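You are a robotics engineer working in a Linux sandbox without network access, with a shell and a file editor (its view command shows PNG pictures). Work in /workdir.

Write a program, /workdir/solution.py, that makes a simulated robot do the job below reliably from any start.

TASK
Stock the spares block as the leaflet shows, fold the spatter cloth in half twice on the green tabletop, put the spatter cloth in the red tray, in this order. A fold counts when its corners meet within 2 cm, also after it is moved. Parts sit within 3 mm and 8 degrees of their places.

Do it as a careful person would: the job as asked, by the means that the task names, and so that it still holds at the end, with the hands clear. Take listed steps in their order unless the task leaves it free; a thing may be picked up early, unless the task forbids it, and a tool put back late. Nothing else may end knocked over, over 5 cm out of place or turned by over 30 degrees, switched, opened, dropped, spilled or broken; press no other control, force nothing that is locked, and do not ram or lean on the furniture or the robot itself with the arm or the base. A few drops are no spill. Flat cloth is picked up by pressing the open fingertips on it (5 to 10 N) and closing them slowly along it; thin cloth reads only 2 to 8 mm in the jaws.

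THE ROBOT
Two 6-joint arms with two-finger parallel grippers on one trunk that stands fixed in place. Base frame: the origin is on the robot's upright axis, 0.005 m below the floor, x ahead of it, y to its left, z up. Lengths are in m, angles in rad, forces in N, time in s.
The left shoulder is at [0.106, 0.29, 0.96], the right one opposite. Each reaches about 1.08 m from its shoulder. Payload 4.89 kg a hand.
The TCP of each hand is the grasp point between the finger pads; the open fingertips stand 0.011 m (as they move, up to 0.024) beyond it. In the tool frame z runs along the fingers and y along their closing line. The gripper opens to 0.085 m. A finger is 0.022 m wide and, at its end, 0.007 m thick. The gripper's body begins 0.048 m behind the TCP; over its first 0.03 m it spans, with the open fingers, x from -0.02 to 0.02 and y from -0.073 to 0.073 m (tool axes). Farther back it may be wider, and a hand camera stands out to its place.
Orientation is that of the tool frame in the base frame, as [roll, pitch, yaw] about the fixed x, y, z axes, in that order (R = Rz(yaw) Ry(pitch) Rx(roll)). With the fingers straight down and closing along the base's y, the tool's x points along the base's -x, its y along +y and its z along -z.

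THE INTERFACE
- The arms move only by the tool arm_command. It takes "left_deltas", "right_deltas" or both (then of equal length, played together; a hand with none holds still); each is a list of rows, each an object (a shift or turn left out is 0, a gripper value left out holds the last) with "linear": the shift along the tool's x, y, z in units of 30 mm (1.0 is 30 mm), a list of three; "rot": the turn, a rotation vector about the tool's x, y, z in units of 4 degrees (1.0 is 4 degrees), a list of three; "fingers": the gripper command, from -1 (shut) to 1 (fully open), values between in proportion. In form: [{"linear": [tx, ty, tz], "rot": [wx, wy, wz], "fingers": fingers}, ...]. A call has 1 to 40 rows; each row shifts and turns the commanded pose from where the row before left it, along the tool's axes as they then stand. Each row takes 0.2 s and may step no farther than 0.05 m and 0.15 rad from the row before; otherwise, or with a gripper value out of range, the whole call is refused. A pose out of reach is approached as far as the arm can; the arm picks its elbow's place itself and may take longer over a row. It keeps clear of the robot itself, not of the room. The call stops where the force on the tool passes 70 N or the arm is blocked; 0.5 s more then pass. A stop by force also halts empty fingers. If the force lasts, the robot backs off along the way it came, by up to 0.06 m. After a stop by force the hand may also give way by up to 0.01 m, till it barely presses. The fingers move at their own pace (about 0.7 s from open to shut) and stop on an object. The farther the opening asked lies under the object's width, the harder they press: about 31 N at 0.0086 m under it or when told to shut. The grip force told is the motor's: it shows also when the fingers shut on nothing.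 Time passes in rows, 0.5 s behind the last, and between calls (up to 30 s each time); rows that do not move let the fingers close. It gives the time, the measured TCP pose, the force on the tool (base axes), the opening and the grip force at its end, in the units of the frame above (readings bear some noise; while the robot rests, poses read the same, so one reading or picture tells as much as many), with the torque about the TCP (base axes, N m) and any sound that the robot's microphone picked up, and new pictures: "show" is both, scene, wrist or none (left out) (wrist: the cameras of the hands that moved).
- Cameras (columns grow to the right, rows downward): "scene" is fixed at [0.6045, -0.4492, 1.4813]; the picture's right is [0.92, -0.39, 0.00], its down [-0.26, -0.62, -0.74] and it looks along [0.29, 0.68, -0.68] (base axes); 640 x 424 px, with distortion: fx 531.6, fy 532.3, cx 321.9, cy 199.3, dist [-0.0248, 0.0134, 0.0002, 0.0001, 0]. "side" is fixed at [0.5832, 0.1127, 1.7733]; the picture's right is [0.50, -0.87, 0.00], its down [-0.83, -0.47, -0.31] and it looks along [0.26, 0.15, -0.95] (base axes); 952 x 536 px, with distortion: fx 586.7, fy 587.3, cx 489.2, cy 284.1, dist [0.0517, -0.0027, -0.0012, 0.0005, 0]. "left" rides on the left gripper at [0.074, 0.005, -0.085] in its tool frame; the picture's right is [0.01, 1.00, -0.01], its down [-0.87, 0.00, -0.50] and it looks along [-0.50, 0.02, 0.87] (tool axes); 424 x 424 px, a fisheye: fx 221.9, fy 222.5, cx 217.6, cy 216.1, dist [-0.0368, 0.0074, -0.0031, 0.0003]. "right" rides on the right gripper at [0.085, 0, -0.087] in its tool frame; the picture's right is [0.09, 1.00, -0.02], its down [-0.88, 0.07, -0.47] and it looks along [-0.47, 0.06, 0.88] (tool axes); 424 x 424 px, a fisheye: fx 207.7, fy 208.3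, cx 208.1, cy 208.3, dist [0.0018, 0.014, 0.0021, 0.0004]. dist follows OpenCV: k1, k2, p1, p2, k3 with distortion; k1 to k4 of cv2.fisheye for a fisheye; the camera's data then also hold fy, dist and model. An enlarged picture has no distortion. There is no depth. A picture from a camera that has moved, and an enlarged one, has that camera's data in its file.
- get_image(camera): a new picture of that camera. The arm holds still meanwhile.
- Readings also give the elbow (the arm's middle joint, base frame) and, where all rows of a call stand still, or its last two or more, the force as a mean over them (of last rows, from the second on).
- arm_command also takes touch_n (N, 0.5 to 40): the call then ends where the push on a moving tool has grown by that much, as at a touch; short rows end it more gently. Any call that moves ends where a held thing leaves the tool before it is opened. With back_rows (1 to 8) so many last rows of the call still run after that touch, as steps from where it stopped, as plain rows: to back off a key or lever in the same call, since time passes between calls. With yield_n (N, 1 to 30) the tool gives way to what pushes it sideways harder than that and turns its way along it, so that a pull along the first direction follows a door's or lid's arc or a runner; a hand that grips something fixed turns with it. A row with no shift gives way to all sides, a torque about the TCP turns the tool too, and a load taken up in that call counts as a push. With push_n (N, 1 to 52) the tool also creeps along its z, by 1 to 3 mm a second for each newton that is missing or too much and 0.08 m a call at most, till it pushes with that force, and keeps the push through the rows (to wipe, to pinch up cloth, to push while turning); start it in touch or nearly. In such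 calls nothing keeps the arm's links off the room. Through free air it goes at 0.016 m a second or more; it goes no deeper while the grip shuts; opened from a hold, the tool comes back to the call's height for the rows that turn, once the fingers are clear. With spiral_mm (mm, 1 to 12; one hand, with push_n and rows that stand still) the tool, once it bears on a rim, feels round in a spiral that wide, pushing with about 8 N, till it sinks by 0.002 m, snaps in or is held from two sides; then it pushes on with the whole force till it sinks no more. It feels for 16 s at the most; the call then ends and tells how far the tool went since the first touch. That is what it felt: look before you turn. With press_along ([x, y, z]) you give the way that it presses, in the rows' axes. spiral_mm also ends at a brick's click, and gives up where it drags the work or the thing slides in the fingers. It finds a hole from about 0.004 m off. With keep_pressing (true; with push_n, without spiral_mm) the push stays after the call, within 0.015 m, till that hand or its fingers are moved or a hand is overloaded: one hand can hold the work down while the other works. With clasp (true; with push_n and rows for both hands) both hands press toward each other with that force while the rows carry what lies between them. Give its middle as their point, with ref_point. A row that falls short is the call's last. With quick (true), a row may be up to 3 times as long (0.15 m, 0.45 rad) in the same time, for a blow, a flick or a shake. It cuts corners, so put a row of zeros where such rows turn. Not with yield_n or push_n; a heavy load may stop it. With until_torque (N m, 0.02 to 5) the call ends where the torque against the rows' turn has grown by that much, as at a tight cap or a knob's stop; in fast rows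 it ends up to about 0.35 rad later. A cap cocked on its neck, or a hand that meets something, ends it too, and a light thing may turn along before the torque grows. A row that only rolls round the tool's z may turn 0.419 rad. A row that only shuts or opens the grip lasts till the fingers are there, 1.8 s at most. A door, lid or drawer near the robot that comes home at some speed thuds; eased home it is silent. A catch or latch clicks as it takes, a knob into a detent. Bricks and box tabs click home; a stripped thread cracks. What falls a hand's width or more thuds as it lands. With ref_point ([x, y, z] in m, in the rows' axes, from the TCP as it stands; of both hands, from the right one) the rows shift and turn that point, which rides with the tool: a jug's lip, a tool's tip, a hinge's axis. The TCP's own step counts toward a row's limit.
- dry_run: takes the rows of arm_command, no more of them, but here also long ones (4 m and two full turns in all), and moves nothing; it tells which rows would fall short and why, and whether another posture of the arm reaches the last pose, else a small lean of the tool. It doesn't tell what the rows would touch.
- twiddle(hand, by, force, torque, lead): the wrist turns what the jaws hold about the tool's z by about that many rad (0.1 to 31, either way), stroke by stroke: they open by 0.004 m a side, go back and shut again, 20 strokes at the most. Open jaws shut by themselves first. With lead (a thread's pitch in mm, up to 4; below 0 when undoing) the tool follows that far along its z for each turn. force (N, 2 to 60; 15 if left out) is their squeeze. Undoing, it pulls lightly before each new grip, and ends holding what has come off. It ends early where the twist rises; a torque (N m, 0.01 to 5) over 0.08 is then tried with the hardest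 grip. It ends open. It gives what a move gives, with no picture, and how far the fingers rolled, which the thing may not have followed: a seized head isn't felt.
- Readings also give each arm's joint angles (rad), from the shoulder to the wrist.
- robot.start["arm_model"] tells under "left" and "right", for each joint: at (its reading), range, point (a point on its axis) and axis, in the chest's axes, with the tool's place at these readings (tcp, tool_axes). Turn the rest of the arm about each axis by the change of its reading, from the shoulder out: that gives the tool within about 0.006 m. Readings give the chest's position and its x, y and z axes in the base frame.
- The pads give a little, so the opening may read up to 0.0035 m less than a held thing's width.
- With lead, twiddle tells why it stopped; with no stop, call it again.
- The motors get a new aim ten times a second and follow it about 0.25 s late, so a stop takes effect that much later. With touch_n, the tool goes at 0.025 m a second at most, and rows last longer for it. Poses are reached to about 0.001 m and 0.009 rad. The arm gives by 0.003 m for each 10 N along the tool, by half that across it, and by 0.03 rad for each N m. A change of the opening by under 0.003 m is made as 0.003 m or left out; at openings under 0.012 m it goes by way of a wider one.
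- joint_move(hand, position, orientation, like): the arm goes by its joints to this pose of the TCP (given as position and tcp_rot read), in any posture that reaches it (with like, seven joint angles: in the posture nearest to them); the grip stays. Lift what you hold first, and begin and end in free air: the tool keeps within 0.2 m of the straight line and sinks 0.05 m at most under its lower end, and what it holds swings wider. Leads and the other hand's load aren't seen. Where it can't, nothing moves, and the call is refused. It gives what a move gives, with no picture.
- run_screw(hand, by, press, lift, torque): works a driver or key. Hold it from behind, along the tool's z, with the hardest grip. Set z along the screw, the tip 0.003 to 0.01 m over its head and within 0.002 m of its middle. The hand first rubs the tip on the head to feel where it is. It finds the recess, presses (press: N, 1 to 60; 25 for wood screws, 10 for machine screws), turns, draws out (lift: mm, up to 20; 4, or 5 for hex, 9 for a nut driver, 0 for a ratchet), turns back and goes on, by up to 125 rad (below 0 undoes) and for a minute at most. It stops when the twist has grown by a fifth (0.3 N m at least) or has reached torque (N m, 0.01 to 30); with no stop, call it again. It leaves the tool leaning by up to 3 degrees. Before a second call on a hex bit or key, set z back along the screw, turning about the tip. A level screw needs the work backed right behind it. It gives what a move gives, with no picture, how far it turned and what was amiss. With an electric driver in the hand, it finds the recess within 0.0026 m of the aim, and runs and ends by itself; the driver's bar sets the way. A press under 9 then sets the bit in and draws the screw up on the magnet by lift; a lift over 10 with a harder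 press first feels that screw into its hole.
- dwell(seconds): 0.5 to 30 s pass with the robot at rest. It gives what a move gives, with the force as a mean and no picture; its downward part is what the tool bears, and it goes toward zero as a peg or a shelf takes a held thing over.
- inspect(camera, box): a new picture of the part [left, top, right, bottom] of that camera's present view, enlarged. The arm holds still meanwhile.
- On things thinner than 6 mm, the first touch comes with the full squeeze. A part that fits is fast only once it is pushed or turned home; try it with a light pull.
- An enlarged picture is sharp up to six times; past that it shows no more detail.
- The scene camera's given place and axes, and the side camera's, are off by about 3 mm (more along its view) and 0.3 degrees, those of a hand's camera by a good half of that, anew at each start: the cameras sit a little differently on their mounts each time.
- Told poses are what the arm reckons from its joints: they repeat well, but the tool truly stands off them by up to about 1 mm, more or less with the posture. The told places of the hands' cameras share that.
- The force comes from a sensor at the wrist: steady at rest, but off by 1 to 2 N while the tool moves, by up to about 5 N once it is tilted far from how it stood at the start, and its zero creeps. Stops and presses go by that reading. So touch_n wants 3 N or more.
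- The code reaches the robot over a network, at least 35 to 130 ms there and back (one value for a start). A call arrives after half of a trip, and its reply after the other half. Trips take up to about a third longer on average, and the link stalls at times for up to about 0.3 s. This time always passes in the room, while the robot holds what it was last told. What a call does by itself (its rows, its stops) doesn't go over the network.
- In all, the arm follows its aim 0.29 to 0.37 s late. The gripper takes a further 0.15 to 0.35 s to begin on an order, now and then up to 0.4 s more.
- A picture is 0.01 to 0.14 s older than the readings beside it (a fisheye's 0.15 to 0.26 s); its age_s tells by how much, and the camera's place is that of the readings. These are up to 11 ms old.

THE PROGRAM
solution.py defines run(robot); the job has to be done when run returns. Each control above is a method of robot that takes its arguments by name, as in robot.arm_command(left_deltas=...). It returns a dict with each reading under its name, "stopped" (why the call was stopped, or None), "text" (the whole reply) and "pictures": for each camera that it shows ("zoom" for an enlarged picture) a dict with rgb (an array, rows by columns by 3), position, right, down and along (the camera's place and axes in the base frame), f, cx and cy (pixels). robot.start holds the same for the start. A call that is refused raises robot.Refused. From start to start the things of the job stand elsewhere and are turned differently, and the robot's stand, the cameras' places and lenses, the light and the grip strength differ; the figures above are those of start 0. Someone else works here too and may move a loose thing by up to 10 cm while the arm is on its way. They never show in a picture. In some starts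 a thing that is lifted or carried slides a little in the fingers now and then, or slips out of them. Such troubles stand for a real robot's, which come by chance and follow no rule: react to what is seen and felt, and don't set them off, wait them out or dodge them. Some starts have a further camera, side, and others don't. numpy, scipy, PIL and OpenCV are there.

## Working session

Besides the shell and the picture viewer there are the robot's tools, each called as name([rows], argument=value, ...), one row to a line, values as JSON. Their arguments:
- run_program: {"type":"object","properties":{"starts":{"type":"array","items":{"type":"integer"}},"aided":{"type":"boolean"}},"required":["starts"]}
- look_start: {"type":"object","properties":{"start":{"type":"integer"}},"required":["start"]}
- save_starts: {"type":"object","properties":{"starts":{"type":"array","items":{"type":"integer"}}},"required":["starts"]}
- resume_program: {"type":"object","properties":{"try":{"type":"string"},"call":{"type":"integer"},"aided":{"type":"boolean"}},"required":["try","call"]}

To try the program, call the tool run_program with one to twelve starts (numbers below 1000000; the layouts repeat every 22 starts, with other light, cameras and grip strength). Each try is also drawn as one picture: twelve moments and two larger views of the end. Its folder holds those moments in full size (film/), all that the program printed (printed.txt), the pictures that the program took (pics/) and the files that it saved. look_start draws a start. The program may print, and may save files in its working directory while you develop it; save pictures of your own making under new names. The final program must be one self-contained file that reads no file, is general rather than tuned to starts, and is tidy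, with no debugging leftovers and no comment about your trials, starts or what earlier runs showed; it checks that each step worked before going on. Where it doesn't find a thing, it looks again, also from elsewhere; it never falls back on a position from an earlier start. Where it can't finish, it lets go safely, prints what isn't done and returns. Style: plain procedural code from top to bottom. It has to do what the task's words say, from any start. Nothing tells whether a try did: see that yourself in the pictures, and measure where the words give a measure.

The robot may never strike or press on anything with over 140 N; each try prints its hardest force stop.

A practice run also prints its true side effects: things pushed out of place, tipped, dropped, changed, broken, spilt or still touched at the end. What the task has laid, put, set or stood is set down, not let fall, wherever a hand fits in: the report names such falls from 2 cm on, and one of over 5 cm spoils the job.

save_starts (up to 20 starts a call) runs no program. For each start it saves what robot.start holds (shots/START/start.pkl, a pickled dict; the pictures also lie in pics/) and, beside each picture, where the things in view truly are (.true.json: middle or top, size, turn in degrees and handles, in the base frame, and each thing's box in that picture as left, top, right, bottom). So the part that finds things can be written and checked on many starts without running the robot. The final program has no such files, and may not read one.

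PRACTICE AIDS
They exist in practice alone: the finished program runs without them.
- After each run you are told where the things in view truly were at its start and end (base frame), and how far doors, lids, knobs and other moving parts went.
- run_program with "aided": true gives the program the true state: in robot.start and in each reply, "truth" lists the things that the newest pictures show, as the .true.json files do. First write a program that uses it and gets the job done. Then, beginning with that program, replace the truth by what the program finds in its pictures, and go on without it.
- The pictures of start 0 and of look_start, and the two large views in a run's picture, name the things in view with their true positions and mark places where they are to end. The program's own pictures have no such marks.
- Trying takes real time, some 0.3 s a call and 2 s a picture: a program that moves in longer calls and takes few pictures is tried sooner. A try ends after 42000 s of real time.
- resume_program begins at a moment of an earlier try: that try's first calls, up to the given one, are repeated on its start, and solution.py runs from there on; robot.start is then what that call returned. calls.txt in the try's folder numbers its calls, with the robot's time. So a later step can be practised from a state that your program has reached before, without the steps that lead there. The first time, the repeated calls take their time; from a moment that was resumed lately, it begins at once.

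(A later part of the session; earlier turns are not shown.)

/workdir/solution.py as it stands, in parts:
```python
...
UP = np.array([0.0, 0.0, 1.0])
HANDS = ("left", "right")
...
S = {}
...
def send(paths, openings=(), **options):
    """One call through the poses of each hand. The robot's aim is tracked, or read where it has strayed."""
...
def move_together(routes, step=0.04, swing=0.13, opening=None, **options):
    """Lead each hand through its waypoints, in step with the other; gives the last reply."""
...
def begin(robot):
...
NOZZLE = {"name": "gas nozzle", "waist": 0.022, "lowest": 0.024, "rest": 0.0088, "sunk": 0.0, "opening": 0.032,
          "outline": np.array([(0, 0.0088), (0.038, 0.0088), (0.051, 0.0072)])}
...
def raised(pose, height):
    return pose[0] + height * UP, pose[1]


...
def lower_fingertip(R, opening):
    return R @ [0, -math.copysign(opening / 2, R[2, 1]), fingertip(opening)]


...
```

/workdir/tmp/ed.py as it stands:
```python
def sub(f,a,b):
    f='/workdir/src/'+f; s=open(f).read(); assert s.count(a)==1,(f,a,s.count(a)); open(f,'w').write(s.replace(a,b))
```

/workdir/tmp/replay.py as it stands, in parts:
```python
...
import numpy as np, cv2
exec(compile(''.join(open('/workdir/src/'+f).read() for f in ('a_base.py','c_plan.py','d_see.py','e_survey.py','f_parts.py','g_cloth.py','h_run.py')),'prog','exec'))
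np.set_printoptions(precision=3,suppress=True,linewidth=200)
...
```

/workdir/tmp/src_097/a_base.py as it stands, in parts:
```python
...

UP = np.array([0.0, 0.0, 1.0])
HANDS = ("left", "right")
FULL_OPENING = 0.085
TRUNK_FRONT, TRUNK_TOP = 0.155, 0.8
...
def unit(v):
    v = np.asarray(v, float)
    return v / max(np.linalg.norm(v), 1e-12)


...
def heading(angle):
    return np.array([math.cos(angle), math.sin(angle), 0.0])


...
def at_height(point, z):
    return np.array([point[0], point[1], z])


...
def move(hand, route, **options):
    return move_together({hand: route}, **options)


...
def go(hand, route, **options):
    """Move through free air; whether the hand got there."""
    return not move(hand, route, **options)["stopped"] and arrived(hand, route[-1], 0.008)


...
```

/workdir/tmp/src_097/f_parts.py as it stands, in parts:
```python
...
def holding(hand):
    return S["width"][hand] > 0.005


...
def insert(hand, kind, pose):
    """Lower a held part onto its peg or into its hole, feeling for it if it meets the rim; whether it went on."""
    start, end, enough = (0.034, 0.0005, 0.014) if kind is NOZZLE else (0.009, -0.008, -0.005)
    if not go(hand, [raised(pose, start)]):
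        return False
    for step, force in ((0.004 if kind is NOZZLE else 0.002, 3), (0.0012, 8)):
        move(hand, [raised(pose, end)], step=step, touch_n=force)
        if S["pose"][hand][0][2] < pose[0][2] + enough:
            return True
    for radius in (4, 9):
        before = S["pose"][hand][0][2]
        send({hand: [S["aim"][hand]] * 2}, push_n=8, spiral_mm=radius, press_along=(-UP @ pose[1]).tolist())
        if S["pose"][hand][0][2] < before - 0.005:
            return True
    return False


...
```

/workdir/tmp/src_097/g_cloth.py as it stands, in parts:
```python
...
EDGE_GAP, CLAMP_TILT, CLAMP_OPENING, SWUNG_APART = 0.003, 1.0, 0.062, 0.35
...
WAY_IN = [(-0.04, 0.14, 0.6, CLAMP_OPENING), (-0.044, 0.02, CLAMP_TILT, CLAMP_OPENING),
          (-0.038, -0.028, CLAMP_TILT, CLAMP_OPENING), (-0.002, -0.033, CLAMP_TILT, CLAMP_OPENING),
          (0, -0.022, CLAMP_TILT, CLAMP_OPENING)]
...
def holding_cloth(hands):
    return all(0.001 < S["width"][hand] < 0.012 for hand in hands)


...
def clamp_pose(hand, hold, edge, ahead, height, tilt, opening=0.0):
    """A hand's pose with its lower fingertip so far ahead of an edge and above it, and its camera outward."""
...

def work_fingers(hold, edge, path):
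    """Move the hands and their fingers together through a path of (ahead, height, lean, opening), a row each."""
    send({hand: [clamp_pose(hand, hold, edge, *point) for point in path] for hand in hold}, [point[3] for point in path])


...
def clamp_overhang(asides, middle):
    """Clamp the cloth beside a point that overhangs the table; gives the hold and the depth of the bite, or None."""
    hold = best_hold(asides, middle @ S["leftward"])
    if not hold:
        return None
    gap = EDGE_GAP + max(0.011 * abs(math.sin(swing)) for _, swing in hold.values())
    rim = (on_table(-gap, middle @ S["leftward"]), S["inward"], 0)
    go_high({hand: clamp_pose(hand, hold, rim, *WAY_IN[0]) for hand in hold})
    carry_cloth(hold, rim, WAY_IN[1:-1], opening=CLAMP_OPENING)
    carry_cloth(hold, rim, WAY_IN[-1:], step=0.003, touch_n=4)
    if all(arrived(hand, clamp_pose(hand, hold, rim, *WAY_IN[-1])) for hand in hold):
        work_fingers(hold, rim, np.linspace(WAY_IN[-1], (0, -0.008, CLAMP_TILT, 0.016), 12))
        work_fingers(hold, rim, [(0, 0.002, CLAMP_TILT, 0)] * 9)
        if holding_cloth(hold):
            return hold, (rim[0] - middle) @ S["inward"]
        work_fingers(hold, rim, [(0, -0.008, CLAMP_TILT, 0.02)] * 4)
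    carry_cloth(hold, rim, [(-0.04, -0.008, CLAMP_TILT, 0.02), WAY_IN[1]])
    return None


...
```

resume_program(try="100_start247", call=152)

```text
start 247: the program ran to its end; ended at 793 s after 291 calls; force stops 0; side effects: kit tip1 is still touched; picture: runs/108_start247/film.png
truly, at the start (base frame, m): spares block middle [0.815, -0.185, 0.763], turned -122.0 degrees; gas nozzle middle [0.789, -0.11, 0.765], turned 91.0 degrees; contact tip middle [0.711, -0.198, 0.746], turned 51.0 degrees; gas nozzle middle [0.618, -0.265, 0.765], turned -103.0 degrees; contact tip middle [0.67, -0.249, 0.746], turned 45.0 degrees; gas nozzle middle [0.732, -0.149, 0.765], turned 32.0 degrees; contact tip middle [0.738, -0.267, 0.746], turned 60.0 degrees; gas nozzle middle [0.584, -0.312, 0.765], turned -107.0 degrees; contact tip middle [0.737, -0.34, 0.746], turned 65.0 degrees; spatter cloth middle [0.688, -0.517, 0.742], its own corners [[0.649, -0.318, 0.741], [0.488, -0.546, 0.742], [0.736, -0.702, 0.741], [0.875, -0.5, 0.741]], 97% lying open; green tabletop top [0.519, -0.874, 0.74], turned -131.0 degrees; red tray top [0.951, -0.359, 0.744], turned -126.0 degrees; degreaser spray bottle middle [0.82, 0.174, 0.853], turned 65.0 degrees; blue work t-shirt middle [0.36, -0.778, 0.763], its own corners (two of the hem, then the upper outer ends) [[0.545, -0.676, 0.742], [0.396, -0.732, 0.741], [0.426, -0.878, 0.753], [0.5, -0.731, 0.756]], the middle of its top edge [0.266, -0.911, 0.781], 23% lying open
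truly, at the end (base frame, m): spares block middle [0.815, -0.185, 0.763], turned -122.0 degrees; gas nozzle middle [0.864, -0.143, 0.788], turned 141.0 degrees; contact tip middle [0.787, -0.191, 0.773], turned 44.0 degrees; gas nozzle middle [0.821, -0.212, 0.788], turned -69.0 degrees; contact tip middle [0.765, -0.225, 0.777], turned 120.0 degrees; gas nozzle middle [0.842, -0.177, 0.788], turned 67.0 degrees; contact tip middle [0.829, -0.122, 0.773], turned 30.0 degrees; gas nozzle middle [0.8, -0.247, 0.788], turned -68.0 degrees; contact tip middle [0.808, -0.157, 0.773], turned 47.0 degrees; spatter cloth middle [0.688, -0.517, 0.742], its own corners [[0.649, -0.318, 0.741], [0.488, -0.546, 0.742], [0.736, -0.702, 0.741], [0.875, -0.5, 0.741]], 97% lying open; green tabletop top [0.519, -0.874, 0.74], turned -131.0 degrees; red tray top [0.951, -0.359, 0.744], turned -126.0 degrees; red tray middle [0.951, -0.359, 0.757], turned -126.0 degrees; brush jar middle [1.024, 0.078, 0.795], turned -71.0 degrees; degreaser spray bottle middle [0.82, 0.174, 0.853], turned 65.0 degrees; round frame foot middle [0.701, 0.438, 0.761], turned 10.0 degrees
first -13.100000000000001
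0.6 w13.3: -1 1 -8 | w13.3 [ 0.2 -0.1]
0.6 w13.3: -0 -1 -2 -7 | w13.3 [-0.   0.9]
0.6 w13.3: -8 | w13.3 [-0.4 -0.4]
0.6 w13.3: -8 | w13.3 [ 0.3 -0.5]
0.6 w13.3: -8 | w13.3 [0.6 0.1]
0.9 w13.3: 0 0 0 0 -1 0 -0 -7 | w12.9 [-0.5 -0.2]
0.9 w11.5: 0 0 -1 -1 -0 -8 | w11.5 [-0.  -0.3]
0.9 w11.5: 0 -8 | w11.5 [-0.8 -0.4]
0.9 w11.5: -7 | w11.5 [ 0.6 -0.7]
0.9 w11.5: 0 -8 | w11.5 [0.5 0.7]
1.2 w11.5: 0 1 -8 | w11.5 [-0.1  0.6]
1.2 w11.5: 0 0 0 0 0 -7 | w11.5 [-0.3 -0.4]
1.2 w11.5: 0 0 0 -7 | w11.5 [ 0.  -0.5]
1.2 w11.5: -8 | w11.5 [ 1.  -0.7]
1.2 w11.5: 0 0 0 0 0 0 0 0 0 -0 -0 0 -8 | w11.5 [-0.4 -0.1]
1.6 w11.5: 0 0 -0 0 -0 -0 -0 -0 -0 -0 -8 | w11.5 [0.  0.2]
1.6 w11.5: -1 -1 -0 -1 -0 -2 -1 -1 -1 -1 -1 -1 -1 -8 | w11.5 [-0.  -0.5]
1.6 w11.5: 0 0 -0 -1 -0 -1 -4 0 -0 -0 0 -8 | w11.5 [ 0.2 -0.2]
1.6 w11.5: -8 | w11.5 [ 1.5 -0.7]
1.6 w11.5: 0 0 0 1 0 0 0 -1 0 0 0 0 -1 0 0 -1 0 -1 0 0 -8 | w11.5 [-0.3 -0.3]
```

```bash
cd /workdir && cat > src/xg.py <<'EOF'

def run(robot):
    begin(robot)
    R = {h: S["pose"][h][1] for h in HANDS}
    tip = {h: S["pose"][h][0] + lower_fingertip(R[h], 0) for h in HANDS}
    print({h: tip[h].round(4) for h in HANDS}, S["width"])
    def pose(h, z, o): return tip[h] + z * UP - lower_fingertip(R[h], o), R[h]
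    for lag, first in ((2, 0.013), (0, 0.014)):
        for up in (0.003, 0.002, 0.001, 0):
            out = []
            for force in (5, 5, 15, 40):
                path = [first, 0.018, 0.022, 0.022]
                r = send({h: [pose(h, up, o) for o in path + path[-1:] * lag] for h in HANDS}, path[:1] * lag + path, touch_n=force)
                out.append((r["stopped"] or "-").replace("stopped in row", "").replace("the force on the tool", "")[:38].replace("changed by as much as", "T"))
                send({h: [pose(h, 0.004, 0.022)] * 5 for h in HANDS}, [0])
                move_together({h: [pose(h, up, 0)] for h in HANDS}, step=0.003)
            print(lag, up, out)
EOF
cat src/[a-h]_*.py src/xg.py > solution.py
```

```text
(no output)
```

resume_program(try="100_start238", call=191)

```text
start 238: the program ran to its end; ended at 601 s after 96 calls; force stops 0; side effects: kit cloth is still touched; picture: runs/109_start238/film.png
truly, at the start (base frame, m): spares block middle [0.798, 0.404, 0.77], turned -107.0 degrees; gas nozzle middle [0.738, 0.516, 0.772], turned 54.0 degrees; contact tip middle [0.75, 0.26, 0.752], turned 79.0 degrees; gas nozzle middle [0.717, 0.438, 0.772], turned 152.0 degrees; contact tip middle [0.701, 0.223, 0.752], turned 79.0 degrees; gas nozzle middle [0.672, 0.19, 0.772], turned 72.0 degrees; contact tip middle [0.827, 0.277, 0.752], turned 89.0 degrees; gas nozzle middle [0.696, 0.332, 0.772], turned -40.0 degrees; contact tip middle [0.811, 0.245, 0.752], turned 88.0 degrees; spatter cloth middle [0.813, 0.035, 0.747], its own corners [[0.689, 0.194, 0.747], [0.648, -0.081, 0.748], [0.94, -0.108, 0.747], [0.972, 0.134, 0.747]], 98% lying open; green tabletop top [0.935, -0.363, 0.746], turned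 -96.0 degrees; red tray top [1.009, 0.325, 0.75], turned -96.0 degrees; degreaser spray bottle middle [0.522, 0.685, 0.858], turned 150.0 degrees; blue work t-shirt middle [0.75, -0.373, 0.768], its own corners (two of the hem, then the upper outer ends) [[0.845, -0.185, 0.747], [0.754, -0.315, 0.747], [0.861, -0.419, 0.758], [0.839, -0.256, 0.762]], the middle of its top edge [0.747, -0.536, 0.787], 23% lying open
truly, at the end (base frame, m): spares block middle [0.798, 0.404, 0.77], turned -107.0 degrees; gas nozzle middle [0.811, 0.378, 0.796], turned 38.0 degrees; contact tip middle [0.771, 0.39, 0.781], turned 75.0 degrees; gas nozzle middle [0.824, 0.419, 0.796], turned -163.0 degrees; contact tip middle [0.76, 0.349, 0.781], turned 62.0 degrees; gas nozzle middle [0.801, 0.337, 0.796], turned 128.0 degrees; contact tip middle [0.796, 0.472, 0.781], turned 165.0 degrees; gas nozzle middle [0.836, 0.459, 0.796], turned 36.0 degrees; contact tip middle [0.783, 0.431, 0.781], turned 152.0 degrees; spatter cloth middle [0.732, 0.048, 0.749], its own corners [[0.703, 0.194, 0.758], [0.664, -0.075, 0.766], [0.64, -0.075, 0.752], [0.668, 0.186, 0.747]], 56% lying open; green tabletop top [0.935, -0.363, 0.746], turned -96.0 degrees; red tray top [1.009, 0.325, 0.75], turned -96.0 degrees; blue work t-shirt middle [0.75, -0.373, 0.768], its own corners (two of the hem, then the upper outer ends) [[0.845, -0.185, 0.747], [0.754, -0.315, 0.747], [0.861, -0.419, 0.758], [0.839, -0.256, 0.762]], the middle of its top edge [0.747, -0.536, 0.787], 23% lying open; red tray middle [1.009, 0.325, 0.763], turned -96.0 degrees
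{'left': array([0.7068, 0.1588, 0.7545]), 'right': array([ 0.6829, -0.0429,  0.7558])} {'left': 0.0016, 'right': 0.0016}
2 0.003 ['-', '-', '-', '-']
2 0.002 ['-', '-', '-', '-']
2 0.001 ['-', '-', '-', '-']
2 0 ['-', '-', '-', '-']
0 0.003 ['-', '-', '-', '-']
0 0.002 ['-', '-', '-', '-']
0 0.001 ['-', '-', '-', '-']
0 0 ['-', '-', '-', '-']
```

```bash
cd /workdir/tmp && python - <<'EOF'
from ed import sub
sub('g_cloth.py','''def work_fingers(hold, edge, path):
    """Move the hands and their fingers together through a path of (ahead, height, lean, opening), a row each."""
    send({hand: [clamp_pose(hand, hold, edge, *point) for point in path] for hand in hold}, [point[3] for point in path])
''','''def work_fingers(hold, edge, path, delay=0):
    """Move the hands and their fingers through a path of (ahead, height, lean, opening), a row each.

    The fingers answer sooner than the arms; a delay of some rows in their orders keeps them in step.
    """
    send({hand: [clamp_pose(hand, hold, edge, *point) for point in path + path[-1:] * delay] for hand in hold},
         [point[3] for point in path[:1] * delay + path])
''')
sub('g_cloth.py','''        work_fingers(hold, rim, np.linspace(WAY_IN[-1], (0, -0.008, CLAMP_TILT, 0.016), 12))
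        work_fingers(hold, rim, [(0, 0.002, CLAMP_TILT, 0)] * 9)
        if holding_cloth(hold):
            return hold, (rim[0] - middle) @ S["inward"]
        work_fingers(hold, rim, [(0, -0.008, CLAMP_TILT, 0.02)] * 4)
''','''        work_fingers(hold, rim, list(np.linspace(WAY_IN[-1], (-0.002, -0.005, CLAMP_TILT, 0.016), 12)), delay=2)
        work_fingers(hold, rim, [(0.002, 0.002, CLAMP_TILT, 0)] * 9)
        if holding_cloth(hold):
            return hold, (rim[0] - middle) @ S["inward"]
        work_fingers(hold, rim, [(-0.003, -0.006, CLAMP_TILT, 0.02)] * 4)
''')
sub('f_parts.py','''    """Lower a held part onto its peg or into its hole, feeling for it if it meets the rim; whether it went on."""
    start, end, enough = (0.034, 0.0005, 0.014) if kind is NOZZLE else (0.009, -0.008, -0.005)
    if not go(hand, [raised(pose, start)]):
        return False
    for step, force in ((0.004 if kind is NOZZLE else 0.002, 3), (0.0012, 8)):
        move(hand, [raised(pose, end)], step=step, touch_n=force)
        if S["pose"][hand][0][2] < pose[0][2] + enough:
            return True
''','''    """Lower a held part onto its peg or into its hole; whether it went on.

    If it meets the rim, it is dabbed down at points round about, and rubbed round under a push only as a last resort.
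    """
    start, end, enough, spacing = (0.034, 0.0005, 0.014, 0.0008) if kind is NOZZLE else (0.009, -0.008, -0.005, 0.00045)
    way_up = []
    for dab in (*range(24), 0):
        aim = pose[0] + spacing * math.sqrt(dab) * heading(GOLDEN_ANGLE * dab), pose[1]
        if not (go(hand, way_up + [raised(aim, start)], step=0.01) and holding(hand)):
            return False
        move(hand, [raised(aim, end)], step=0.004 if kind is NOZZLE else 0.002, touch_n=3)
        if S["pose"][hand][0][2] < pose[0][2] + enough:
            return True
        way_up = [raised(aim, start)]
''')
sub('a_base.py','''UP = np.array([0.0, 0.0, 1.0])
''','''UP = np.array([0.0, 0.0, 1.0])
GOLDEN_ANGLE = 2.4
''')
EOF
cd /workdir && cat > src/xg.py <<'EOF'

def run(robot):
    begin(robot)
    R = {h: S["pose"][h][1] for h in HANDS}
    tip = {h: S["pose"][h][0] + lower_fingertip(R[h], CLAMP_OPENING) for h in HANDS}
    inward = unit(at_height(R["left"][:, 2] + R["right"][:, 2], 0))
    def pose(h, a, z, o): return tip[h] + a * inward + z * UP - lower_fingertip(R[h], o), R[h]
    s = lambda r: (r["stopped"] or "-").replace("stopped in row", "").replace("the force on the tool", "")[:38].replace("changed by as much as", "T")
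    for ahead in (0, 0.001, 0.002):
        out = []
        for rep in range(5):
            path = list(np.linspace((ahead, 0, CLAMP_OPENING), (ahead - 0.002, 0.017, 0.016), 12))
            r = send({h: [pose(h, *p) for p in path + path[-1:] * 2] for h in HANDS}, [p[2] for p in path[:1] * 2 + path], touch_n=4)
            q = send({h: [pose(h, ahead + 0.002, 0.024, 0)] * 9 for h in HANDS}, [0], touch_n=12)
            out.append(s(r) + "/" + s(q) + f" {q['left_ft_force'][2]} {q['right_ft_force'][2]} w{S['width']['left']}")
            send({h: [pose(h, -0.003, 0.016, 0.02)] * 4 for h in HANDS}, [0.02])
            send({h: [pose(h, -0.004, 0.005, 0.016)] * 5 for h in HANDS}, [CLAMP_OPENING])
            move_together({h: [pose(h, ahead, 0, CLAMP_OPENING)] for h in HANDS}, step=0.003)
        print(ahead, out)
EOF
cat src/[a-h]_*.py src/xg.py > solution.py
```

```text
(no output)
```

resume_program(try="100_start238", call=183)

```text
start 238: the program ran to its end; ended at 594 s after 75 calls; force stops 0; side effects: kit cloth is still touched; picture: runs/110_start238/film.png
truly, at the start (base frame, m): spares block middle [0.798, 0.404, 0.77], turned -107.0 degrees; gas nozzle middle [0.738, 0.516, 0.772], turned 54.0 degrees; contact tip middle [0.75, 0.26, 0.752], turned 79.0 degrees; gas nozzle middle [0.717, 0.438, 0.772], turned 152.0 degrees; contact tip middle [0.701, 0.223, 0.752], turned 79.0 degrees; gas nozzle middle [0.672, 0.19, 0.772], turned 72.0 degrees; contact tip middle [0.827, 0.277, 0.752], turned 89.0 degrees; gas nozzle middle [0.696, 0.332, 0.772], turned -40.0 degrees; contact tip middle [0.811, 0.245, 0.752], turned 88.0 degrees; spatter cloth middle [0.813, 0.035, 0.747], its own corners [[0.689, 0.194, 0.747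], [0.648, -0.081, 0.748], [0.94, -0.108, 0.747], [0.972, 0.134, 0.747]], 98% lying open; green tabletop top [0.935, -0.363, 0.746], turned -96.0 degrees; red tray top [1.009, 0.325, 0.75], turned -96.0 degrees; degreaser spray bottle middle [0.522, 0.685, 0.858], turned 150.0 degrees; blue work t-shirt middle [0.75, -0.373, 0.768], its own corners (two of the hem, then the upper outer ends) [[0.845, -0.185, 0.747], [0.754, -0.315, 0.747], [0.861, -0.419, 0.758], [0.839, -0.256, 0.762]], the middle of its top edge [0.747, -0.536, 0.787], 23% lying open
truly, at the end (base frame, m): spares block middle [0.798, 0.404, 0.77], turned -107.0 degrees; gas nozzle middle [0.811, 0.378, 0.796], turned 38.0 degrees; contact tip middle [0.771, 0.39, 0.781], turned 75.0 degrees; gas nozzle middle [0.824, 0.419, 0.796], turned -163.0 degrees; contact tip middle [0.76, 0.349, 0.781], turned 60.0 degrees; gas nozzle middle [0.801, 0.337, 0.796], turned 128.0 degrees; contact tip middle [0.796, 0.472, 0.781], turned 165.0 degrees; gas nozzle middle [0.836, 0.459, 0.796], turned 36.0 degrees; contact tip middle [0.783, 0.431, 0.781], turned 152.0 degrees; spatter cloth middle [0.749, 0.044, 0.747], its own corners [[0.629, 0.204, 0.74], [0.605, -0.071, 0.731], [0.87, -0.105, 0.747], [0.905, 0.149, 0.747]], 95% lying open; green tabletop top [0.935, -0.363, 0.746], turned -96.0 degrees; red tray top [1.009, 0.325, 0.75], turned -96.0 degrees; blue work t-shirt middle [0.75, -0.373, 0.768], its own corners (two of the hem, then the upper outer ends) [[0.845, -0.185, 0.747], [0.754, -0.315, 0.747], [0.861, -0.419, 0.758], [0.839, -0.256, 0.762]], the middle of its top edge [0.747, -0.536, 0.787], 23% lying open; red tray middle [1.009, 0.325, 0.763], turned -96.0 degrees
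0 ['-/- 1.3 2.7 w0.002', '-/- 1.7 4.0 w0.0016', '-/- 1.7 3.9 w0.0016', '-/- 1.7 2.7 w0.0016', '-/- 1.0 2.7 w0.0016']
0.001 ['-/- 2.3 2.7 w0.002', '-/- 4.1 1.5 w0.002', '-/- 4.3 -0.8 w0.002', '-/- 3.7 1.9 w0.002', '-/- 6.3 1.3 w0.002']
0.002 ['-/- 4.7 -0.1 w0.002', '-/ 1 (right hand):  changed by as much a 2.3 1.8 w0.002', '-/- 4.0 -0.3 w0.002', '-/- 4.9 -1.2 w0.002', ' 6 (right hand):  changed by as much a/ 1 (left hand):  T 1.4 -0.6 w0.0064']
```

```bash
cd /workdir && ./fin && awk 'length>130' solution.py | wc -l && grep -c ' $' solution.py; cp solution.py tmp/solution_111.py; mkdir -p tmp/src_111 && cp src/[a-h]_*.py tmp/src_111/
```

```text
 1847 11303 90057 solution.py
0
0
```

run_program(starts=[258,259,260,261,262,263,264,265,266,267,268])

```text
start 258: the program ran to its end; ended at 686 s after 306 calls; force stops 0; side effects: none; picture: runs/111_start258/film.png
truly, at the start (base frame, m): spares block middle [0.74, 0.445, 0.756], turned -80.0 degrees; gas nozzle middle [0.694, 0.599, 0.759], turned 132.0 degrees; contact tip middle [0.632, 0.348, 0.739], turned 108.0 degrees; gas nozzle middle [0.637, 0.388, 0.759], turned 160.0 degrees; contact tip middle [0.678, 0.291, 0.739], turned 105.0 degrees; gas nozzle middle [0.612, 0.255, 0.759], turned -161.0 degrees; contact tip middle [0.818, 0.295, 0.739], turned 73.0 degrees; gas nozzle middle [0.644, 0.514, 0.759], turned -138.0 degrees; contact tip middle [0.746, 0.287, 0.739], turned 85.0 degrees; spatter cloth middle [0.855, 0.124, 0.735], its own corners [[0.706, 0.261, 0.734], [0.711, -0.018, 0.735], [1.004, 0.003, 0.734], [0.996, 0.247, 0.734]], 97% lying open; green tabletop top [0.922, -0.259, 0.733], turned -91.0 degrees; red tray top [0.927, 0.425, 0.737], turned -87.0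 degrees
truly, at the end (base frame, m): spares block middle [0.74, 0.445, 0.756], turned -80.0 degrees; gas nozzle middle [0.749, 0.508, 0.782], turned -143.0 degrees; contact tip middle [0.709, 0.502, 0.767], turned 120.0 degrees; gas nozzle middle [0.763, 0.429, 0.782], turned -112.0 degrees; contact tip middle [0.716, 0.462, 0.767], turned 75.0 degrees; gas nozzle middle [0.755, 0.469, 0.782], turned -68.0 degrees; contact tip middle [0.73, 0.381, 0.767], turned 91.0 degrees; gas nozzle middle [0.771, 0.389, 0.782], turned -142.0 degrees; contact tip middle [0.723, 0.421, 0.767], turned 74.0 degrees; spatter cloth middle [0.919, 0.414, 0.74], its own corners [[0.858, 0.354, 0.74], [0.857, 0.353, 0.741], [0.862, 0.363, 0.744], [0.857, 0.354, 0.738]], 25% lying open; green tabletop top [0.922, -0.259, 0.733], turned -91.0 degrees; red tray top [0.927, 0.426, 0.737], turned -87.0 degrees

start 259: the program ran to its end; ended at 649 s after 286 calls; force stops 0; side effects: none; picture: runs/111_start259/film.png
truly, at the start (base frame, m): spares block middle [0.799, 0.39, 0.761], turned -99.0 degrees; gas nozzle middle [0.689, 0.375, 0.763], turned 46.0 degrees; contact tip middle [0.697, 0.318, 0.745], turned 111.0 degrees; gas nozzle middle [0.685, 0.497, 0.763], turned -178.0 degrees; contact tip middle [0.705, 0.25, 0.745], turned 76.0 degrees; gas nozzle middle [0.727, 0.402, 0.763], turned 118.0 degrees; contact tip middle [0.798, 0.281, 0.745], turned 85.0 degrees; gas nozzle middle [0.657, 0.259, 0.763], turned 125.0 degrees; contact tip middle [0.773, 0.243, 0.745], turned 99.0 degrees; spatter cloth middle [0.793, 0.066, 0.741], its own corners [[0.654, 0.213, 0.74], [0.639, -0.065, 0.741], [0.932, -0.064, 0.74], [0.941, 0.178, 0.74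]], 96% lying open; green tabletop top [0.932, -0.325, 0.739], turned -94.0 degrees; red tray top [0.975, 0.35, 0.743], turned -104.0 degrees; oil can middle [0.483, 0.69, 0.832], turned 125.0 degrees; blue work t-shirt middle [0.747, -0.341, 0.762], its own corners (two of the hem, then the upper outer ends) [[0.836, -0.149, 0.74], [0.749, -0.283, 0.74], [0.859, -0.383, 0.751], [0.832, -0.221, 0.755]], the middle of its top edge [0.75, -0.504, 0.78], 23% lying open; black paint tin middle [0.894, 0.72, 0.8], turned 130.0 degrees; flanged bronze bush middle [0.63, 0.814, 0.752], turned 37.0 degrees
truly, at the end (base frame, m): spares block middle [0.799, 0.39, 0.761], turned -99.0 degrees; gas nozzle middle [0.822, 0.406, 0.786], turned 103.0 degrees; contact tip middle [0.776, 0.374, 0.771], turned 91.0 degrees; gas nozzle middle [0.815, 0.368, 0.786], turned -173.0 degrees; contact tip middle [0.77, 0.335, 0.771], turned 119.0 degrees; gas nozzle middle [0.829, 0.445, 0.786], turned 177.0 degrees; contact tip middle [0.789, 0.452, 0.771], turned 119.0 degrees; gas nozzle middle [0.809, 0.328, 0.786], turned -166.0 degrees; contact tip middle [0.783, 0.412, 0.771], turned 48.0 degrees; spatter cloth middle [0.965, 0.343, 0.747], its own corners [[0.889, 0.299, 0.755], [0.889, 0.302, 0.755], [0.895, 0.309, 0.755], [0.891, 0.298, 0.745]], 26% lying open; green tabletop top [0.932, -0.325, 0.739], turned -94.0 degrees; red tray top [0.975, 0.35, 0.743], turned -104.0 degrees; oil can middle [0.483, 0.69, 0.832], turned 125.0 degrees

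start 260: the program ran to its end; ended at 581 s after 260 calls; force stops 0; side effects: none; picture: runs/111_start260/film.png
truly, at the start (base frame, m): spares block middle [0.798, 0.404, 0.77], turned -107.0 degrees; gas nozzle middle [0.738, 0.516, 0.772], turned 54.0 degrees; contact tip middle [0.75, 0.26, 0.752], turned 79.0 degrees; gas nozzle middle [0.717, 0.438, 0.772], turned 152.0 degrees; contact tip middle [0.701, 0.223, 0.752], turned 79.0 degrees; gas nozzle middle [0.672, 0.19, 0.772], turned 72.0 degrees; contact tip middle [0.827, 0.277, 0.752], turned 89.0 degrees; gas nozzle middle [0.696, 0.332, 0.772], turned -40.0 degrees; contact tip middle [0.811, 0.245, 0.752], turned 88.0 degrees; spatter cloth middle [0.813, 0.035, 0.747], its own corners [[0.689, 0.194, 0.747], [0.648, -0.081, 0.748], [0.94, -0.108, 0.747], [0.972, 0.134, 0.747]], 98% lying open; green tabletop top [0.935, -0.363, 0.746], turned -96.0 degrees; red tray top [1.009, 0.325, 0.75], turned -96.0 degrees; degreaser spray bottle middle [0.522, 0.685, 0.858], turned 150.0 degrees; jig star knob middle [0.453, 0.802, 0.758], turned 158.0 degrees; flanged bronze bush middle [0.688, 0.78, 0.758], turned -20.0 degrees
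truly, at the end (base frame, m): spares block middle [0.798, 0.404, 0.77], turned -107.0 degrees; gas nozzle middle [0.812, 0.379, 0.796], turned 38.0 degrees; contact tip middle [0.771, 0.39, 0.781], turned 74.0 degrees; gas nozzle middle [0.824, 0.419, 0.796], turned -179.0 degrees; contact tip middle [0.759, 0.349, 0.781], turned 120.0 degrees; gas nozzle middle [0.8, 0.337, 0.796], turned 129.0 degrees; contact tip middle [0.796, 0.472, 0.781], turned 135.0 degrees; gas nozzle middle [0.836, 0.459, 0.796], turned 35.0 degrees; contact tip middle [0.784, 0.431, 0.781], turned 120.0 degrees; spatter cloth middle [1.0, 0.335, 0.754], its own corners [[0.953, 0.408, 0.753], [0.951, 0.41, 0.755], [0.952, 0.401, 0.757], [0.954, 0.406, 0.751]], 26% lying open; green tabletop top [0.935, -0.363, 0.746], turned -96.0 degrees; red tray top [1.009, 0.325, 0.75], turned -96.0 degrees; degreaser spray bottle middle [0.522, 0.685, 0.858], turned 150.0 degrees

start 261: the program ran to its end; ended at 577 s after 263 calls; force stops 0; side effects: none; picture: runs/111_start261/film.png
truly, at the start (base frame, m): spares block middle [0.733, 0.531, 0.758], turned -79.0 degrees; gas nozzle middle [0.587, 0.34, 0.761], turned 126.0 degrees; contact tip middle [0.639, 0.408, 0.741], turned 134.0 degrees; gas nozzle middle [0.631, 0.586, 0.761], turned 137.0 degrees; contact tip middle [0.667, 0.354, 0.741], turned 106.0 degrees; gas nozzle middle [0.588, 0.614, 0.761], turned 72.0 degrees; contact tip middle [0.798, 0.389, 0.741], turned 110.0 degrees; gas nozzle middle [0.615, 0.537, 0.761], turned -164.0 degrees; contact tip middle [0.739, 0.359, 0.741], turned 96.0 degrees; spatter cloth middle [0.826, 0.189, 0.737], its own corners [[0.661, 0.305, 0.736],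 [0.701, 0.029, 0.738], [0.989, 0.087, 0.736], [0.95, 0.329, 0.736]], 97% lying open; green tabletop top [0.991, -0.169, 0.736], turned -83.0 degrees; red tray top [0.934, 0.495, 0.739], turned -81.0 degrees; short steel tube middle [0.527, 0.792, 0.796], turned 128.0 degrees; water bottle middle [0.777, 0.808, 0.871], turned -52.0 degrees
truly, at the end (base frame, m): spares block middle [0.733, 0.531, 0.758], turned -79.0 degrees; gas nozzle middle [0.748, 0.555, 0.784], turned -147.0 degrees; contact tip middle [0.717, 0.508, 0.769], turned 75.0 degrees; gas nozzle middle [0.764, 0.475, 0.784], turned 47.0 degrees; contact tip middle [0.709, 0.547, 0.769], turned 165.0 degrees; gas nozzle middle [0.756, 0.515, 0.784], turned 68.0 degrees; contact tip middle [0.725, 0.468, 0.769], turned 45.0 degrees; gas nozzle middle [0.742, 0.594, 0.784], turned -113.0 degrees; contact tip middle [0.702, 0.586, 0.769], turned 134.0 degrees; spatter cloth middle [0.921, 0.498, 0.743], its own corners [[0.858, 0.558, 0.742], [0.859, 0.558, 0.744], [0.863, 0.553, 0.747], [0.861, 0.557, 0.74]], 25% lying open; green tabletop top [0.991, -0.169, 0.736], turned -83.0 degrees; red tray top [0.934, 0.495, 0.739], turned -81.0 degrees

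start 262: the program ran to its end; ended at 566 s after 265 calls; force stops 0; side effects: none; picture: runs/111_start262/film.png
truly, at the start (base frame, m): spares block middle [0.898, -0.146, 0.767], turned -116.0 degrees; gas nozzle middle [0.838, -0.044, 0.769], turned -120.0 degrees; contact tip middle [0.76, -0.191, 0.75], turned 43.0 degrees; gas nozzle middle [0.816, -0.138, 0.769], turned -116.0 degrees; contact tip middle [0.744, -0.296, 0.75], turned 49.0 degrees; gas nozzle middle [0.736, -0.144, 0.769], turned 33.0 degrees; contact tip middle [0.82, -0.242, 0.75], turned 49.0 degrees; gas nozzle middle [0.999, -0.095, 0.769], turned 75.0 degrees; contact tip middle [0.743, -0.239, 0.75], turned 36.0 degrees; spatter cloth middle [0.676, -0.446, 0.746], its own corners [[0.66, -0.245, 0.746], [0.473, -0.451, 0.747], [0.701, -0.636, 0.746], [0.863, -0.451, 0.746]], 96% lying open; green tabletop top [0.538, -0.833, 0.745], turned -132.0 degrees; red tray top [1.004, -0.313, 0.749], turned -156.0 degrees; water bottle middle [0.847, 0.201, 0.881], turned 61.0 degrees; blue work t-shirt middle [0.382, -0.733, 0.767], its own corners (two of the hem, then the upper outer ends) [[0.57, -0.636, 0.746], [0.419, -0.688, 0.746], [0.445, -0.835, 0.757], [0.523, -0.69, 0.761]], the middle of its top edge [0.284, -0.862, 0.786], 23% lying open
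truly, at the end (base frame, m): spares block middle [0.898, -0.146, 0.767], turned -116.0 degrees; gas nozzle middle [0.906, -0.172, 0.791], turned -76.0 degrees; contact tip middle [0.889, -0.12, 0.777], turned 90.0 degrees; gas nozzle middle [0.924, -0.137, 0.791], turned -54.0 degrees; contact tip middle [0.854, -0.19, 0.777], turned 105.0 degrees; gas nozzle middle [0.889, -0.207, 0.791], turned 67.0 degrees; contact tip middle [0.906, -0.085, 0.777], turned 46.0 degrees; gas nozzle middle [0.941, -0.103, 0.791], turned 96.0 degrees; contact tip middle [0.872, -0.155, 0.777], turned 60.0 degrees; spatter cloth middle [0.997, -0.307, 0.752], its own corners [[0.913, -0.28, 0.753], [0.912, -0.277, 0.752], [0.918, -0.282, 0.75], [0.921, -0.284, 0.755]], 26% lying open; green tabletop top [0.538, -0.833, 0.745], turned -132.0 degrees; red tray top [1.004, -0.313, 0.749], turned -156.0 degrees

start 263: the program ran to its end; ended at 588 s after 271 calls; force stops 0; side effects: none; picture: runs/111_start263/film.png
truly, at the start (base frame, m): spares block middle [0.836, -0.181, 0.755], turned -157.0 degrees; gas nozzle middle [0.841, -0.101, 0.757], turned -178.0 degrees; contact tip middle [0.743, -0.232, 0.738], turned 34.0 degrees; gas nozzle middle [0.699, -0.195, 0.757], turned -89.0 degrees; contact tip middle [0.687, -0.25, 0.738], turned 32.0 degrees; gas nozzle middle [0.903, -0.068, 0.757], turned -58.0 degrees; contact tip middle [0.808, -0.277, 0.738], turned 31.0 degrees; gas nozzle middle [0.992, -0.159, 0.757], turned -89.0 degrees; contact tip middle [0.748, -0.311, 0.738], turned 66.0 degrees; spatter cloth middle [0.721, -0.525, 0.733], its own corners [[0.735, -0.324, 0.733], [0.52, -0.501, 0.734], [0.719, -0.717, 0.733],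 [0.905, -0.558, 0.733]], 98% lying open; green tabletop top [0.462, -0.828, 0.732], turned -140.0 degrees; red tray top [0.963, -0.398, 0.736], turned -129.0 degrees; blue work t-shirt middle [0.321, -0.707, 0.754], its own corners (two of the hem, then the upper outer ends) [[0.521, -0.637, 0.733], [0.364, -0.668, 0.733], [0.369, -0.817, 0.744], [0.467, -0.684, 0.748]], the middle of its top edge [0.207, -0.822, 0.773], 23% lying open; degreaser spray bottle middle [0.849, 0.18, 0.844], turned -71.0 degrees
truly, at the end (base frame, m): spares block middle [0.836, -0.181, 0.755], turned -157.0 degrees; gas nozzle middle [0.863, -0.191, 0.78], turned -98.0 degrees; contact tip middle [0.847, -0.154, 0.765], turned 13.0 degrees; gas nozzle middle [0.825, -0.207, 0.78], turned -71.0 degrees; contact tip middle [0.772, -0.186, 0.765], turned 15.0 degrees; gas nozzle middle [0.788, -0.223, 0.78], turned -51.0 degrees; contact tip middle [0.885, -0.138, 0.765], turned 0.0 degrees; gas nozzle middle [0.9, -0.176, 0.78], turned -74.0 degrees; contact tip middle [0.809, -0.17, 0.765], turned 16.0 degrees; spatter cloth middle [0.954, -0.398, 0.74], its own corners [[0.864, -0.412, 0.74], [0.863, -0.413, 0.739], [0.868, -0.412, 0.737], [0.867, -0.411, 0.742]], 26% lying open; green tabletop top [0.462, -0.828, 0.732], turned -140.0 degrees; red tray top [0.963, -0.398, 0.736], turned -129.0 degrees

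start 264: the program ran to its end; ended at 543 s after 248 calls; force stops 0; side effects: none; picture: runs/111_start264/film.png
truly, at the start (base frame, m): spares block middle [0.783, 0.428, 0.768], turned -89.0 degrees; gas nozzle middle [0.697, 0.427, 0.77], turned 29.0 degrees; contact tip middle [0.712, 0.316, 0.751], turned 72.0 degrees; gas nozzle middle [0.663, 0.437, 0.77], turned 27.0 degrees; contact tip middle [0.703, 0.269, 0.751], turned 111.0 degrees; gas nozzle middle [0.666, 0.379, 0.77], turned 136.0 degrees; contact tip middle [0.897, 0.223, 0.751], turned 66.0 degrees; gas nozzle middle [0.701, 0.361, 0.77], turned 2.0 degrees; contact tip middle [0.778, 0.238, 0.751], turned 54.0 degrees; spatter cloth middle [0.795, 0.078, 0.746], its own corners [[0.662, 0.23, 0.746], [0.636, -0.047, 0.747], [0.929, -0.059, 0.746], [0.948, 0.185, 0.746]], 96% lying open; green tabletop top [0.943, -0.329, 0.745], turned -93.0 degrees; red tray top [0.978, 0.371, 0.749], turned -94.0 degrees; black paint tin middle [0.504, 0.686, 0.805], turned 22.0 degrees
truly, at the end (base frame, m): spares block middle [0.783, 0.428, 0.768], turned -89.0 degrees; gas nozzle middle [0.802, 0.491, 0.794], turned -46.0 degrees; contact tip middle [0.763, 0.366, 0.779], turned 77.0 degrees; gas nozzle middle [0.802, 0.449, 0.794], turned 105.0 degrees; contact tip middle [0.762, 0.448, 0.779], turned 180.0 degrees; gas nozzle middle [0.803, 0.409, 0.794], turned 151.0 degrees; contact tip middle [0.762, 0.407, 0.779], turned 75.0 degrees; gas nozzle middle [0.805, 0.367, 0.794], turned 2.0 degrees; contact tip middle [0.76, 0.489, 0.779], turned 147.0 degrees; spatter cloth middle [0.969, 0.361, 0.752], its own corners [[0.9, 0.305, 0.752], [0.9, 0.306, 0.753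], [0.904, 0.311, 0.756], [0.901, 0.307, 0.75]], 26% lying open; green tabletop top [0.943, -0.329, 0.745], turned -93.0 degrees; red tray top [0.978, 0.371, 0.749], turned -94.0 degrees; black paint tin middle [0.504, 0.686, 0.805], turned 22.0 degrees

start 265: the program ran to its end; ended at 591 s after 261 calls; force stops 0; side effects: none; picture: runs/111_start265/film.png
truly, at the start (base frame, m): spares block middle [0.92, 0.102, 0.768], turned 63.0 degrees; gas nozzle middle [0.85, -0.041, 0.771], turned -51.0 degrees; contact tip middle [0.79, -0.091, 0.75], turned 45.0 degrees; gas nozzle middle [0.801, -0.019, 0.771], turned 28.0 degrees; contact tip middle [0.754, -0.118, 0.75], turned 52.0 degrees; gas nozzle middle [0.665, -0.146, 0.771], turned -169.0 degrees; contact tip middle [0.852, -0.124, 0.75], turned 57.0 degrees; gas nozzle middle [0.918, -0.035, 0.771], turned 39.0 degrees; contact tip middle [0.832, -0.169, 0.75], turned 55.0 degrees; spatter cloth middle [0.768, -0.36, 0.746], its own corners [[0.753, -0.158, 0.745], [0.565, -0.365, 0.746], [0.793, -0.55, 0.745], [0.955, -0.365, 0.745]], 97% lying open; green tabletop top [0.611, -0.715, 0.744], turned -129.0 degrees; red tray top [1.023, -0.207, 0.748], turned -134.0 degrees; black paint tin middle [0.797, 0.347, 0.805], turned 136.0 degrees; blue work t-shirt middle [0.449, -0.623, 0.767], its own corners (two of the hem, then the upper outer ends) [[0.631, -0.516, 0.745], [0.484, -0.577, 0.745], [0.518, -0.722, 0.756], [0.587, -0.572, 0.76]], the middle of its top edge [0.359, -0.759, 0.785], 23% lying open
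truly, at the end (base frame, m): spares block middle [0.92, 0.102, 0.768], turned 63.0 degrees; gas nozzle middle [0.931, 0.169, 0.795], turned 23.0 degrees; contact tip middle [0.968, 0.15, 0.779], turned 135.0 degrees; gas nozzle middle [0.91, 0.131, 0.795], turned 103.0 degrees; contact tip middle [0.929, 0.073, 0.779], turned 91.0 degrees; gas nozzle middle [0.871, 0.054, 0.795], turned -95.0 degrees; contact tip middle [0.949, 0.112, 0.779], turned 58.0 degrees; gas nozzle middle [0.89, 0.093, 0.795], turned 142.0 degrees; contact tip middle [0.909, 0.035, 0.779], turned 60.0 degrees; spatter cloth middle [1.001, -0.202, 0.752], its own corners [[0.911, -0.209, 0.752], [0.912, -0.206, 0.751], [0.918, -0.211, 0.749], [0.916, -0.206, 0.754]], 25% lying open; green tabletop top [0.611, -0.715, 0.744], turned -129.0 degrees; red tray top [1.023, -0.207, 0.748], turned -134.0 degrees; blue work t-shirt middle [0.449, -0.623, 0.767], its own corners (two of the hem, then the upper outer ends) [[0.631, -0.516, 0.745], [0.484, -0.577, 0.745], [0.518, -0.722, 0.756], [0.587, -0.572, 0.76]], the middle of its top edge [0.359, -0.759, 0.785], 23% lying open

start 266: the program ran to its end; ended at 560 s after 250 calls; force stops 0; side effects: none; picture: runs/111_start266/film.png
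truly, at the start (base frame, m): spares block middle [0.831, -0.123, 0.756], turned -128.0 degrees; gas nozzle middle [0.589, -0.283, 0.759], turned -60.0 degrees; contact tip middle [0.715, -0.18, 0.739], turned 61.0 degrees; gas nozzle middle [0.776, -0.064, 0.759], turned -110.0 degrees; contact tip middle [0.688, -0.205, 0.739], turned 43.0 degrees; gas nozzle middle [0.828, -0.01, 0.759], turned 2.0 degrees; contact tip middle [0.762, -0.225, 0.739], turned 40.0 degrees; gas nozzle middle [0.734, -0.132, 0.759], turned 159.0 degrees; contact tip middle [0.752, -0.295, 0.739], turned 43.0 degrees; spatter cloth middle [0.696, -0.425, 0.735], its own corners [[0.673, -0.226, 0.734], [0.494, -0.437, 0.736], [0.729, -0.614, 0.734], [0.883, -0.421, 0.734]], 97% lying open; green tabletop top [0.562, -0.831, 0.734], turned -128.0 degrees; red tray top [0.971, -0.263, 0.738], turned -135.0 degrees; short steel tube middle [0.713, 0.196, 0.794], turned -109.0 degrees; blue work t-shirt middle [0.399, -0.742, 0.756], its own corners (two of the hem, then the upper outer ends) [[0.579, -0.632, 0.735], [0.433, -0.695, 0.735], [0.469, -0.839, 0.746], [0.536, -0.689, 0.75]], the middle of its top edge [0.311, -0.879, 0.774], 23% lying open; water bottle middle [0.911, 0.138, 0.869], turned 82.0 degrees
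truly, at the end (base frame, m): spares block middle [0.831, -0.123, 0.756], turned -128.0 degrees; gas nozzle middle [0.81, -0.185, 0.782], turned -23.0 degrees; contact tip middle [0.828, -0.095, 0.767], turned 14.0 degrees; gas nozzle middle [0.834, -0.152, 0.782], turned -49.0 degrees; contact tip middle [0.777, -0.159, 0.767], turned 45.0 degrees; gas nozzle middle [0.86, -0.12, 0.782], turned 66.0 degrees; contact tip middle [0.852, -0.062, 0.767], turned 53.0 degrees; gas nozzle middle [0.884, -0.088, 0.782], turned -140.0 degrees; contact tip middle [0.802, -0.127, 0.767], turned 16.0 degrees; spatter cloth middle [0.96, -0.256, 0.741], its own corners [[0.872, -0.259, 0.742], [0.869, -0.265, 0.741], [0.874, -0.261, 0.738], [0.878, -0.266, 0.744]], 26% lying open; green tabletop top [0.562, -0.831, 0.734], turned -128.0 degrees; red tray top [0.971, -0.263, 0.738], turned -135.0 degrees; round frame foot middle [0.667, 0.486, 0.753], turned 18.0 degrees

start 267: the program ran to its end; ended at 562 s after 262 calls; force stops 0; side effects: none; picture: runs/111_start267/film.png
truly, at the start (base frame, m): spares block middle [0.808, 0.37, 0.766], turned -88.0 degrees; gas nozzle middle [0.734, 0.411, 0.769], turned -30.0 degrees; contact tip middle [0.747, 0.266, 0.75], turned 69.0 degrees; gas nozzle middle [0.728, 0.49, 0.769], turned -54.0 degrees; contact tip middle [0.697, 0.226, 0.75], turned 79.0 degrees; gas nozzle middle [0.744, 0.35, 0.769], turned -34.0 degrees; contact tip middle [0.792, 0.183, 0.75], turned 87.0 degrees; gas nozzle middle [0.682, 0.306, 0.769], turned -128.0 degrees; contact tip middle [0.913, 0.191, 0.75], turned 83.0 degrees; spatter cloth middle [0.88, 0.034, 0.745], its own corners [[0.741, 0.181, 0.745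], [0.726, -0.097, 0.746], [1.019, -0.097, 0.745], [1.028, 0.147, 0.745]], 97% lying open; green tabletop top [0.934, -0.369, 0.744], turned -96.0 degrees; red tray top [0.994, 0.322, 0.748], turned -112.0 degrees; water bottle middle [0.57, 0.681, 0.88], turned 150.0 degrees
truly, at the end (base frame, m): spares block middle [0.808, 0.37, 0.766], turned -88.0 degrees; gas nozzle middle [0.828, 0.35, 0.791], turned 45.0 degrees; contact tip middle [0.79, 0.309, 0.777], turned 119.0 degrees; gas nozzle middle [0.827, 0.39, 0.791], turned -23.0 degrees; contact tip middle [0.786, 0.428, 0.777], turned 147.0 degrees; gas nozzle middle [0.829, 0.311, 0.791], turned -22.0 degrees; contact tip middle [0.787, 0.389, 0.777], turned 148.0 degrees; gas nozzle middle [0.826, 0.429, 0.791], turned -37.0 degrees; contact tip middle [0.788, 0.349, 0.777], turned 59.0 degrees; spatter cloth middle [0.982, 0.316, 0.751], its own corners [[0.897, 0.284, 0.752], [0.901, 0.281, 0.753], [0.907, 0.287, 0.757], [0.904, 0.28, 0.749]], 26% lying open; green tabletop top [0.934, -0.369, 0.744], turned -96.0 degrees; red tray top [0.994, 0.322, 0.748], turned -112.0 degrees; water bottle middle [0.57, 0.681, 0.88], turned 150.0 degrees

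start 268: the program ran to its end; ended at 225 s after 135 calls; force stops 0; side effects: kit nozzle2 on the floor; picture: runs/111_start268/film.png
truly, at the start (base frame, m): spares block middle [0.802, 0.411, 0.761], turned -108.0 degrees; gas nozzle middle [0.691, 0.477, 0.764], turned -157.0 degrees; contact tip middle [0.685, 0.263, 0.743], turned 88.0 degrees; gas nozzle middle [0.735, 0.471, 0.764], turned 104.0 degrees; contact tip middle [0.803, 0.188, 0.743], turned 88.0 degrees; gas nozzle middle [0.693, 0.332, 0.764], turned 106.0 degrees; contact tip middle [0.823, 0.262, 0.743], turned 90.0 degrees; gas nozzle middle [0.673, 0.359, 0.764], turned -139.0 degrees; contact tip middle [0.734, 0.227, 0.743], turned 83.0 degrees; spatter cloth middle [0.855, 0.032, 0.739], its own corners [[0.718, 0.18, 0.738], [0.7, -0.098, 0.74], [0.993, -0.101, 0.738], [1.005, 0.14, 0.738]], 97% lying open; green tabletop top [0.924, -0.36, 0.738], turned -95.0 degrees; red tray top [0.995, 0.284, 0.741], turned -102.0 degrees; blue work t-shirt middle [0.739, -0.373, 0.76], its own corners (two of the hem, then the upper outer ends) [[0.831, -0.183, 0.739], [0.742, -0.315, 0.739], [0.851, -0.417, 0.75], [0.826, -0.254, 0.753]], the middle of its top edge [0.739, -0.536, 0.778], 23% lying open
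truly, at the end (base frame, m): spares block middle [0.802, 0.411, 0.761], turned -108.0 degrees; gas nozzle middle [0.815, 0.384, 0.788], turned -172.0 degrees; contact tip middle [0.685, 0.263, 0.743], turned 88.0 degrees; gas nozzle middle [0.841, 0.464, 0.788], turned 22.0 degrees; contact tip middle [0.803, 0.188, 0.743], turned 88.0 degrees; gas nozzle middle [0.315, -0.041, 0.006], turned 22.0 degrees; contact tip middle [0.823, 0.262, 0.743], turned 90.0 degrees; gas nozzle middle [0.828, 0.425, 0.788], turned -85.0 degrees; contact tip middle [0.734, 0.227, 0.743], turned 83.0 degrees; spatter cloth middle [0.855, 0.032, 0.739], its own corners [[0.718, 0.18, 0.738], [0.7, -0.098, 0.74], [0.993, -0.101, 0.738], [1.005, 0.14, 0.738]], 97% lying open; green tabletop top [0.924, -0.36, 0.738], turned -95.0 degrees; red tray top [0.995, 0.284, 0.741], turned -102.0 degrees
Stopped: a gas nozzle could not be found. Not done: stock the spares block; fold the spatter cloth twice and put it in the red tray.
```

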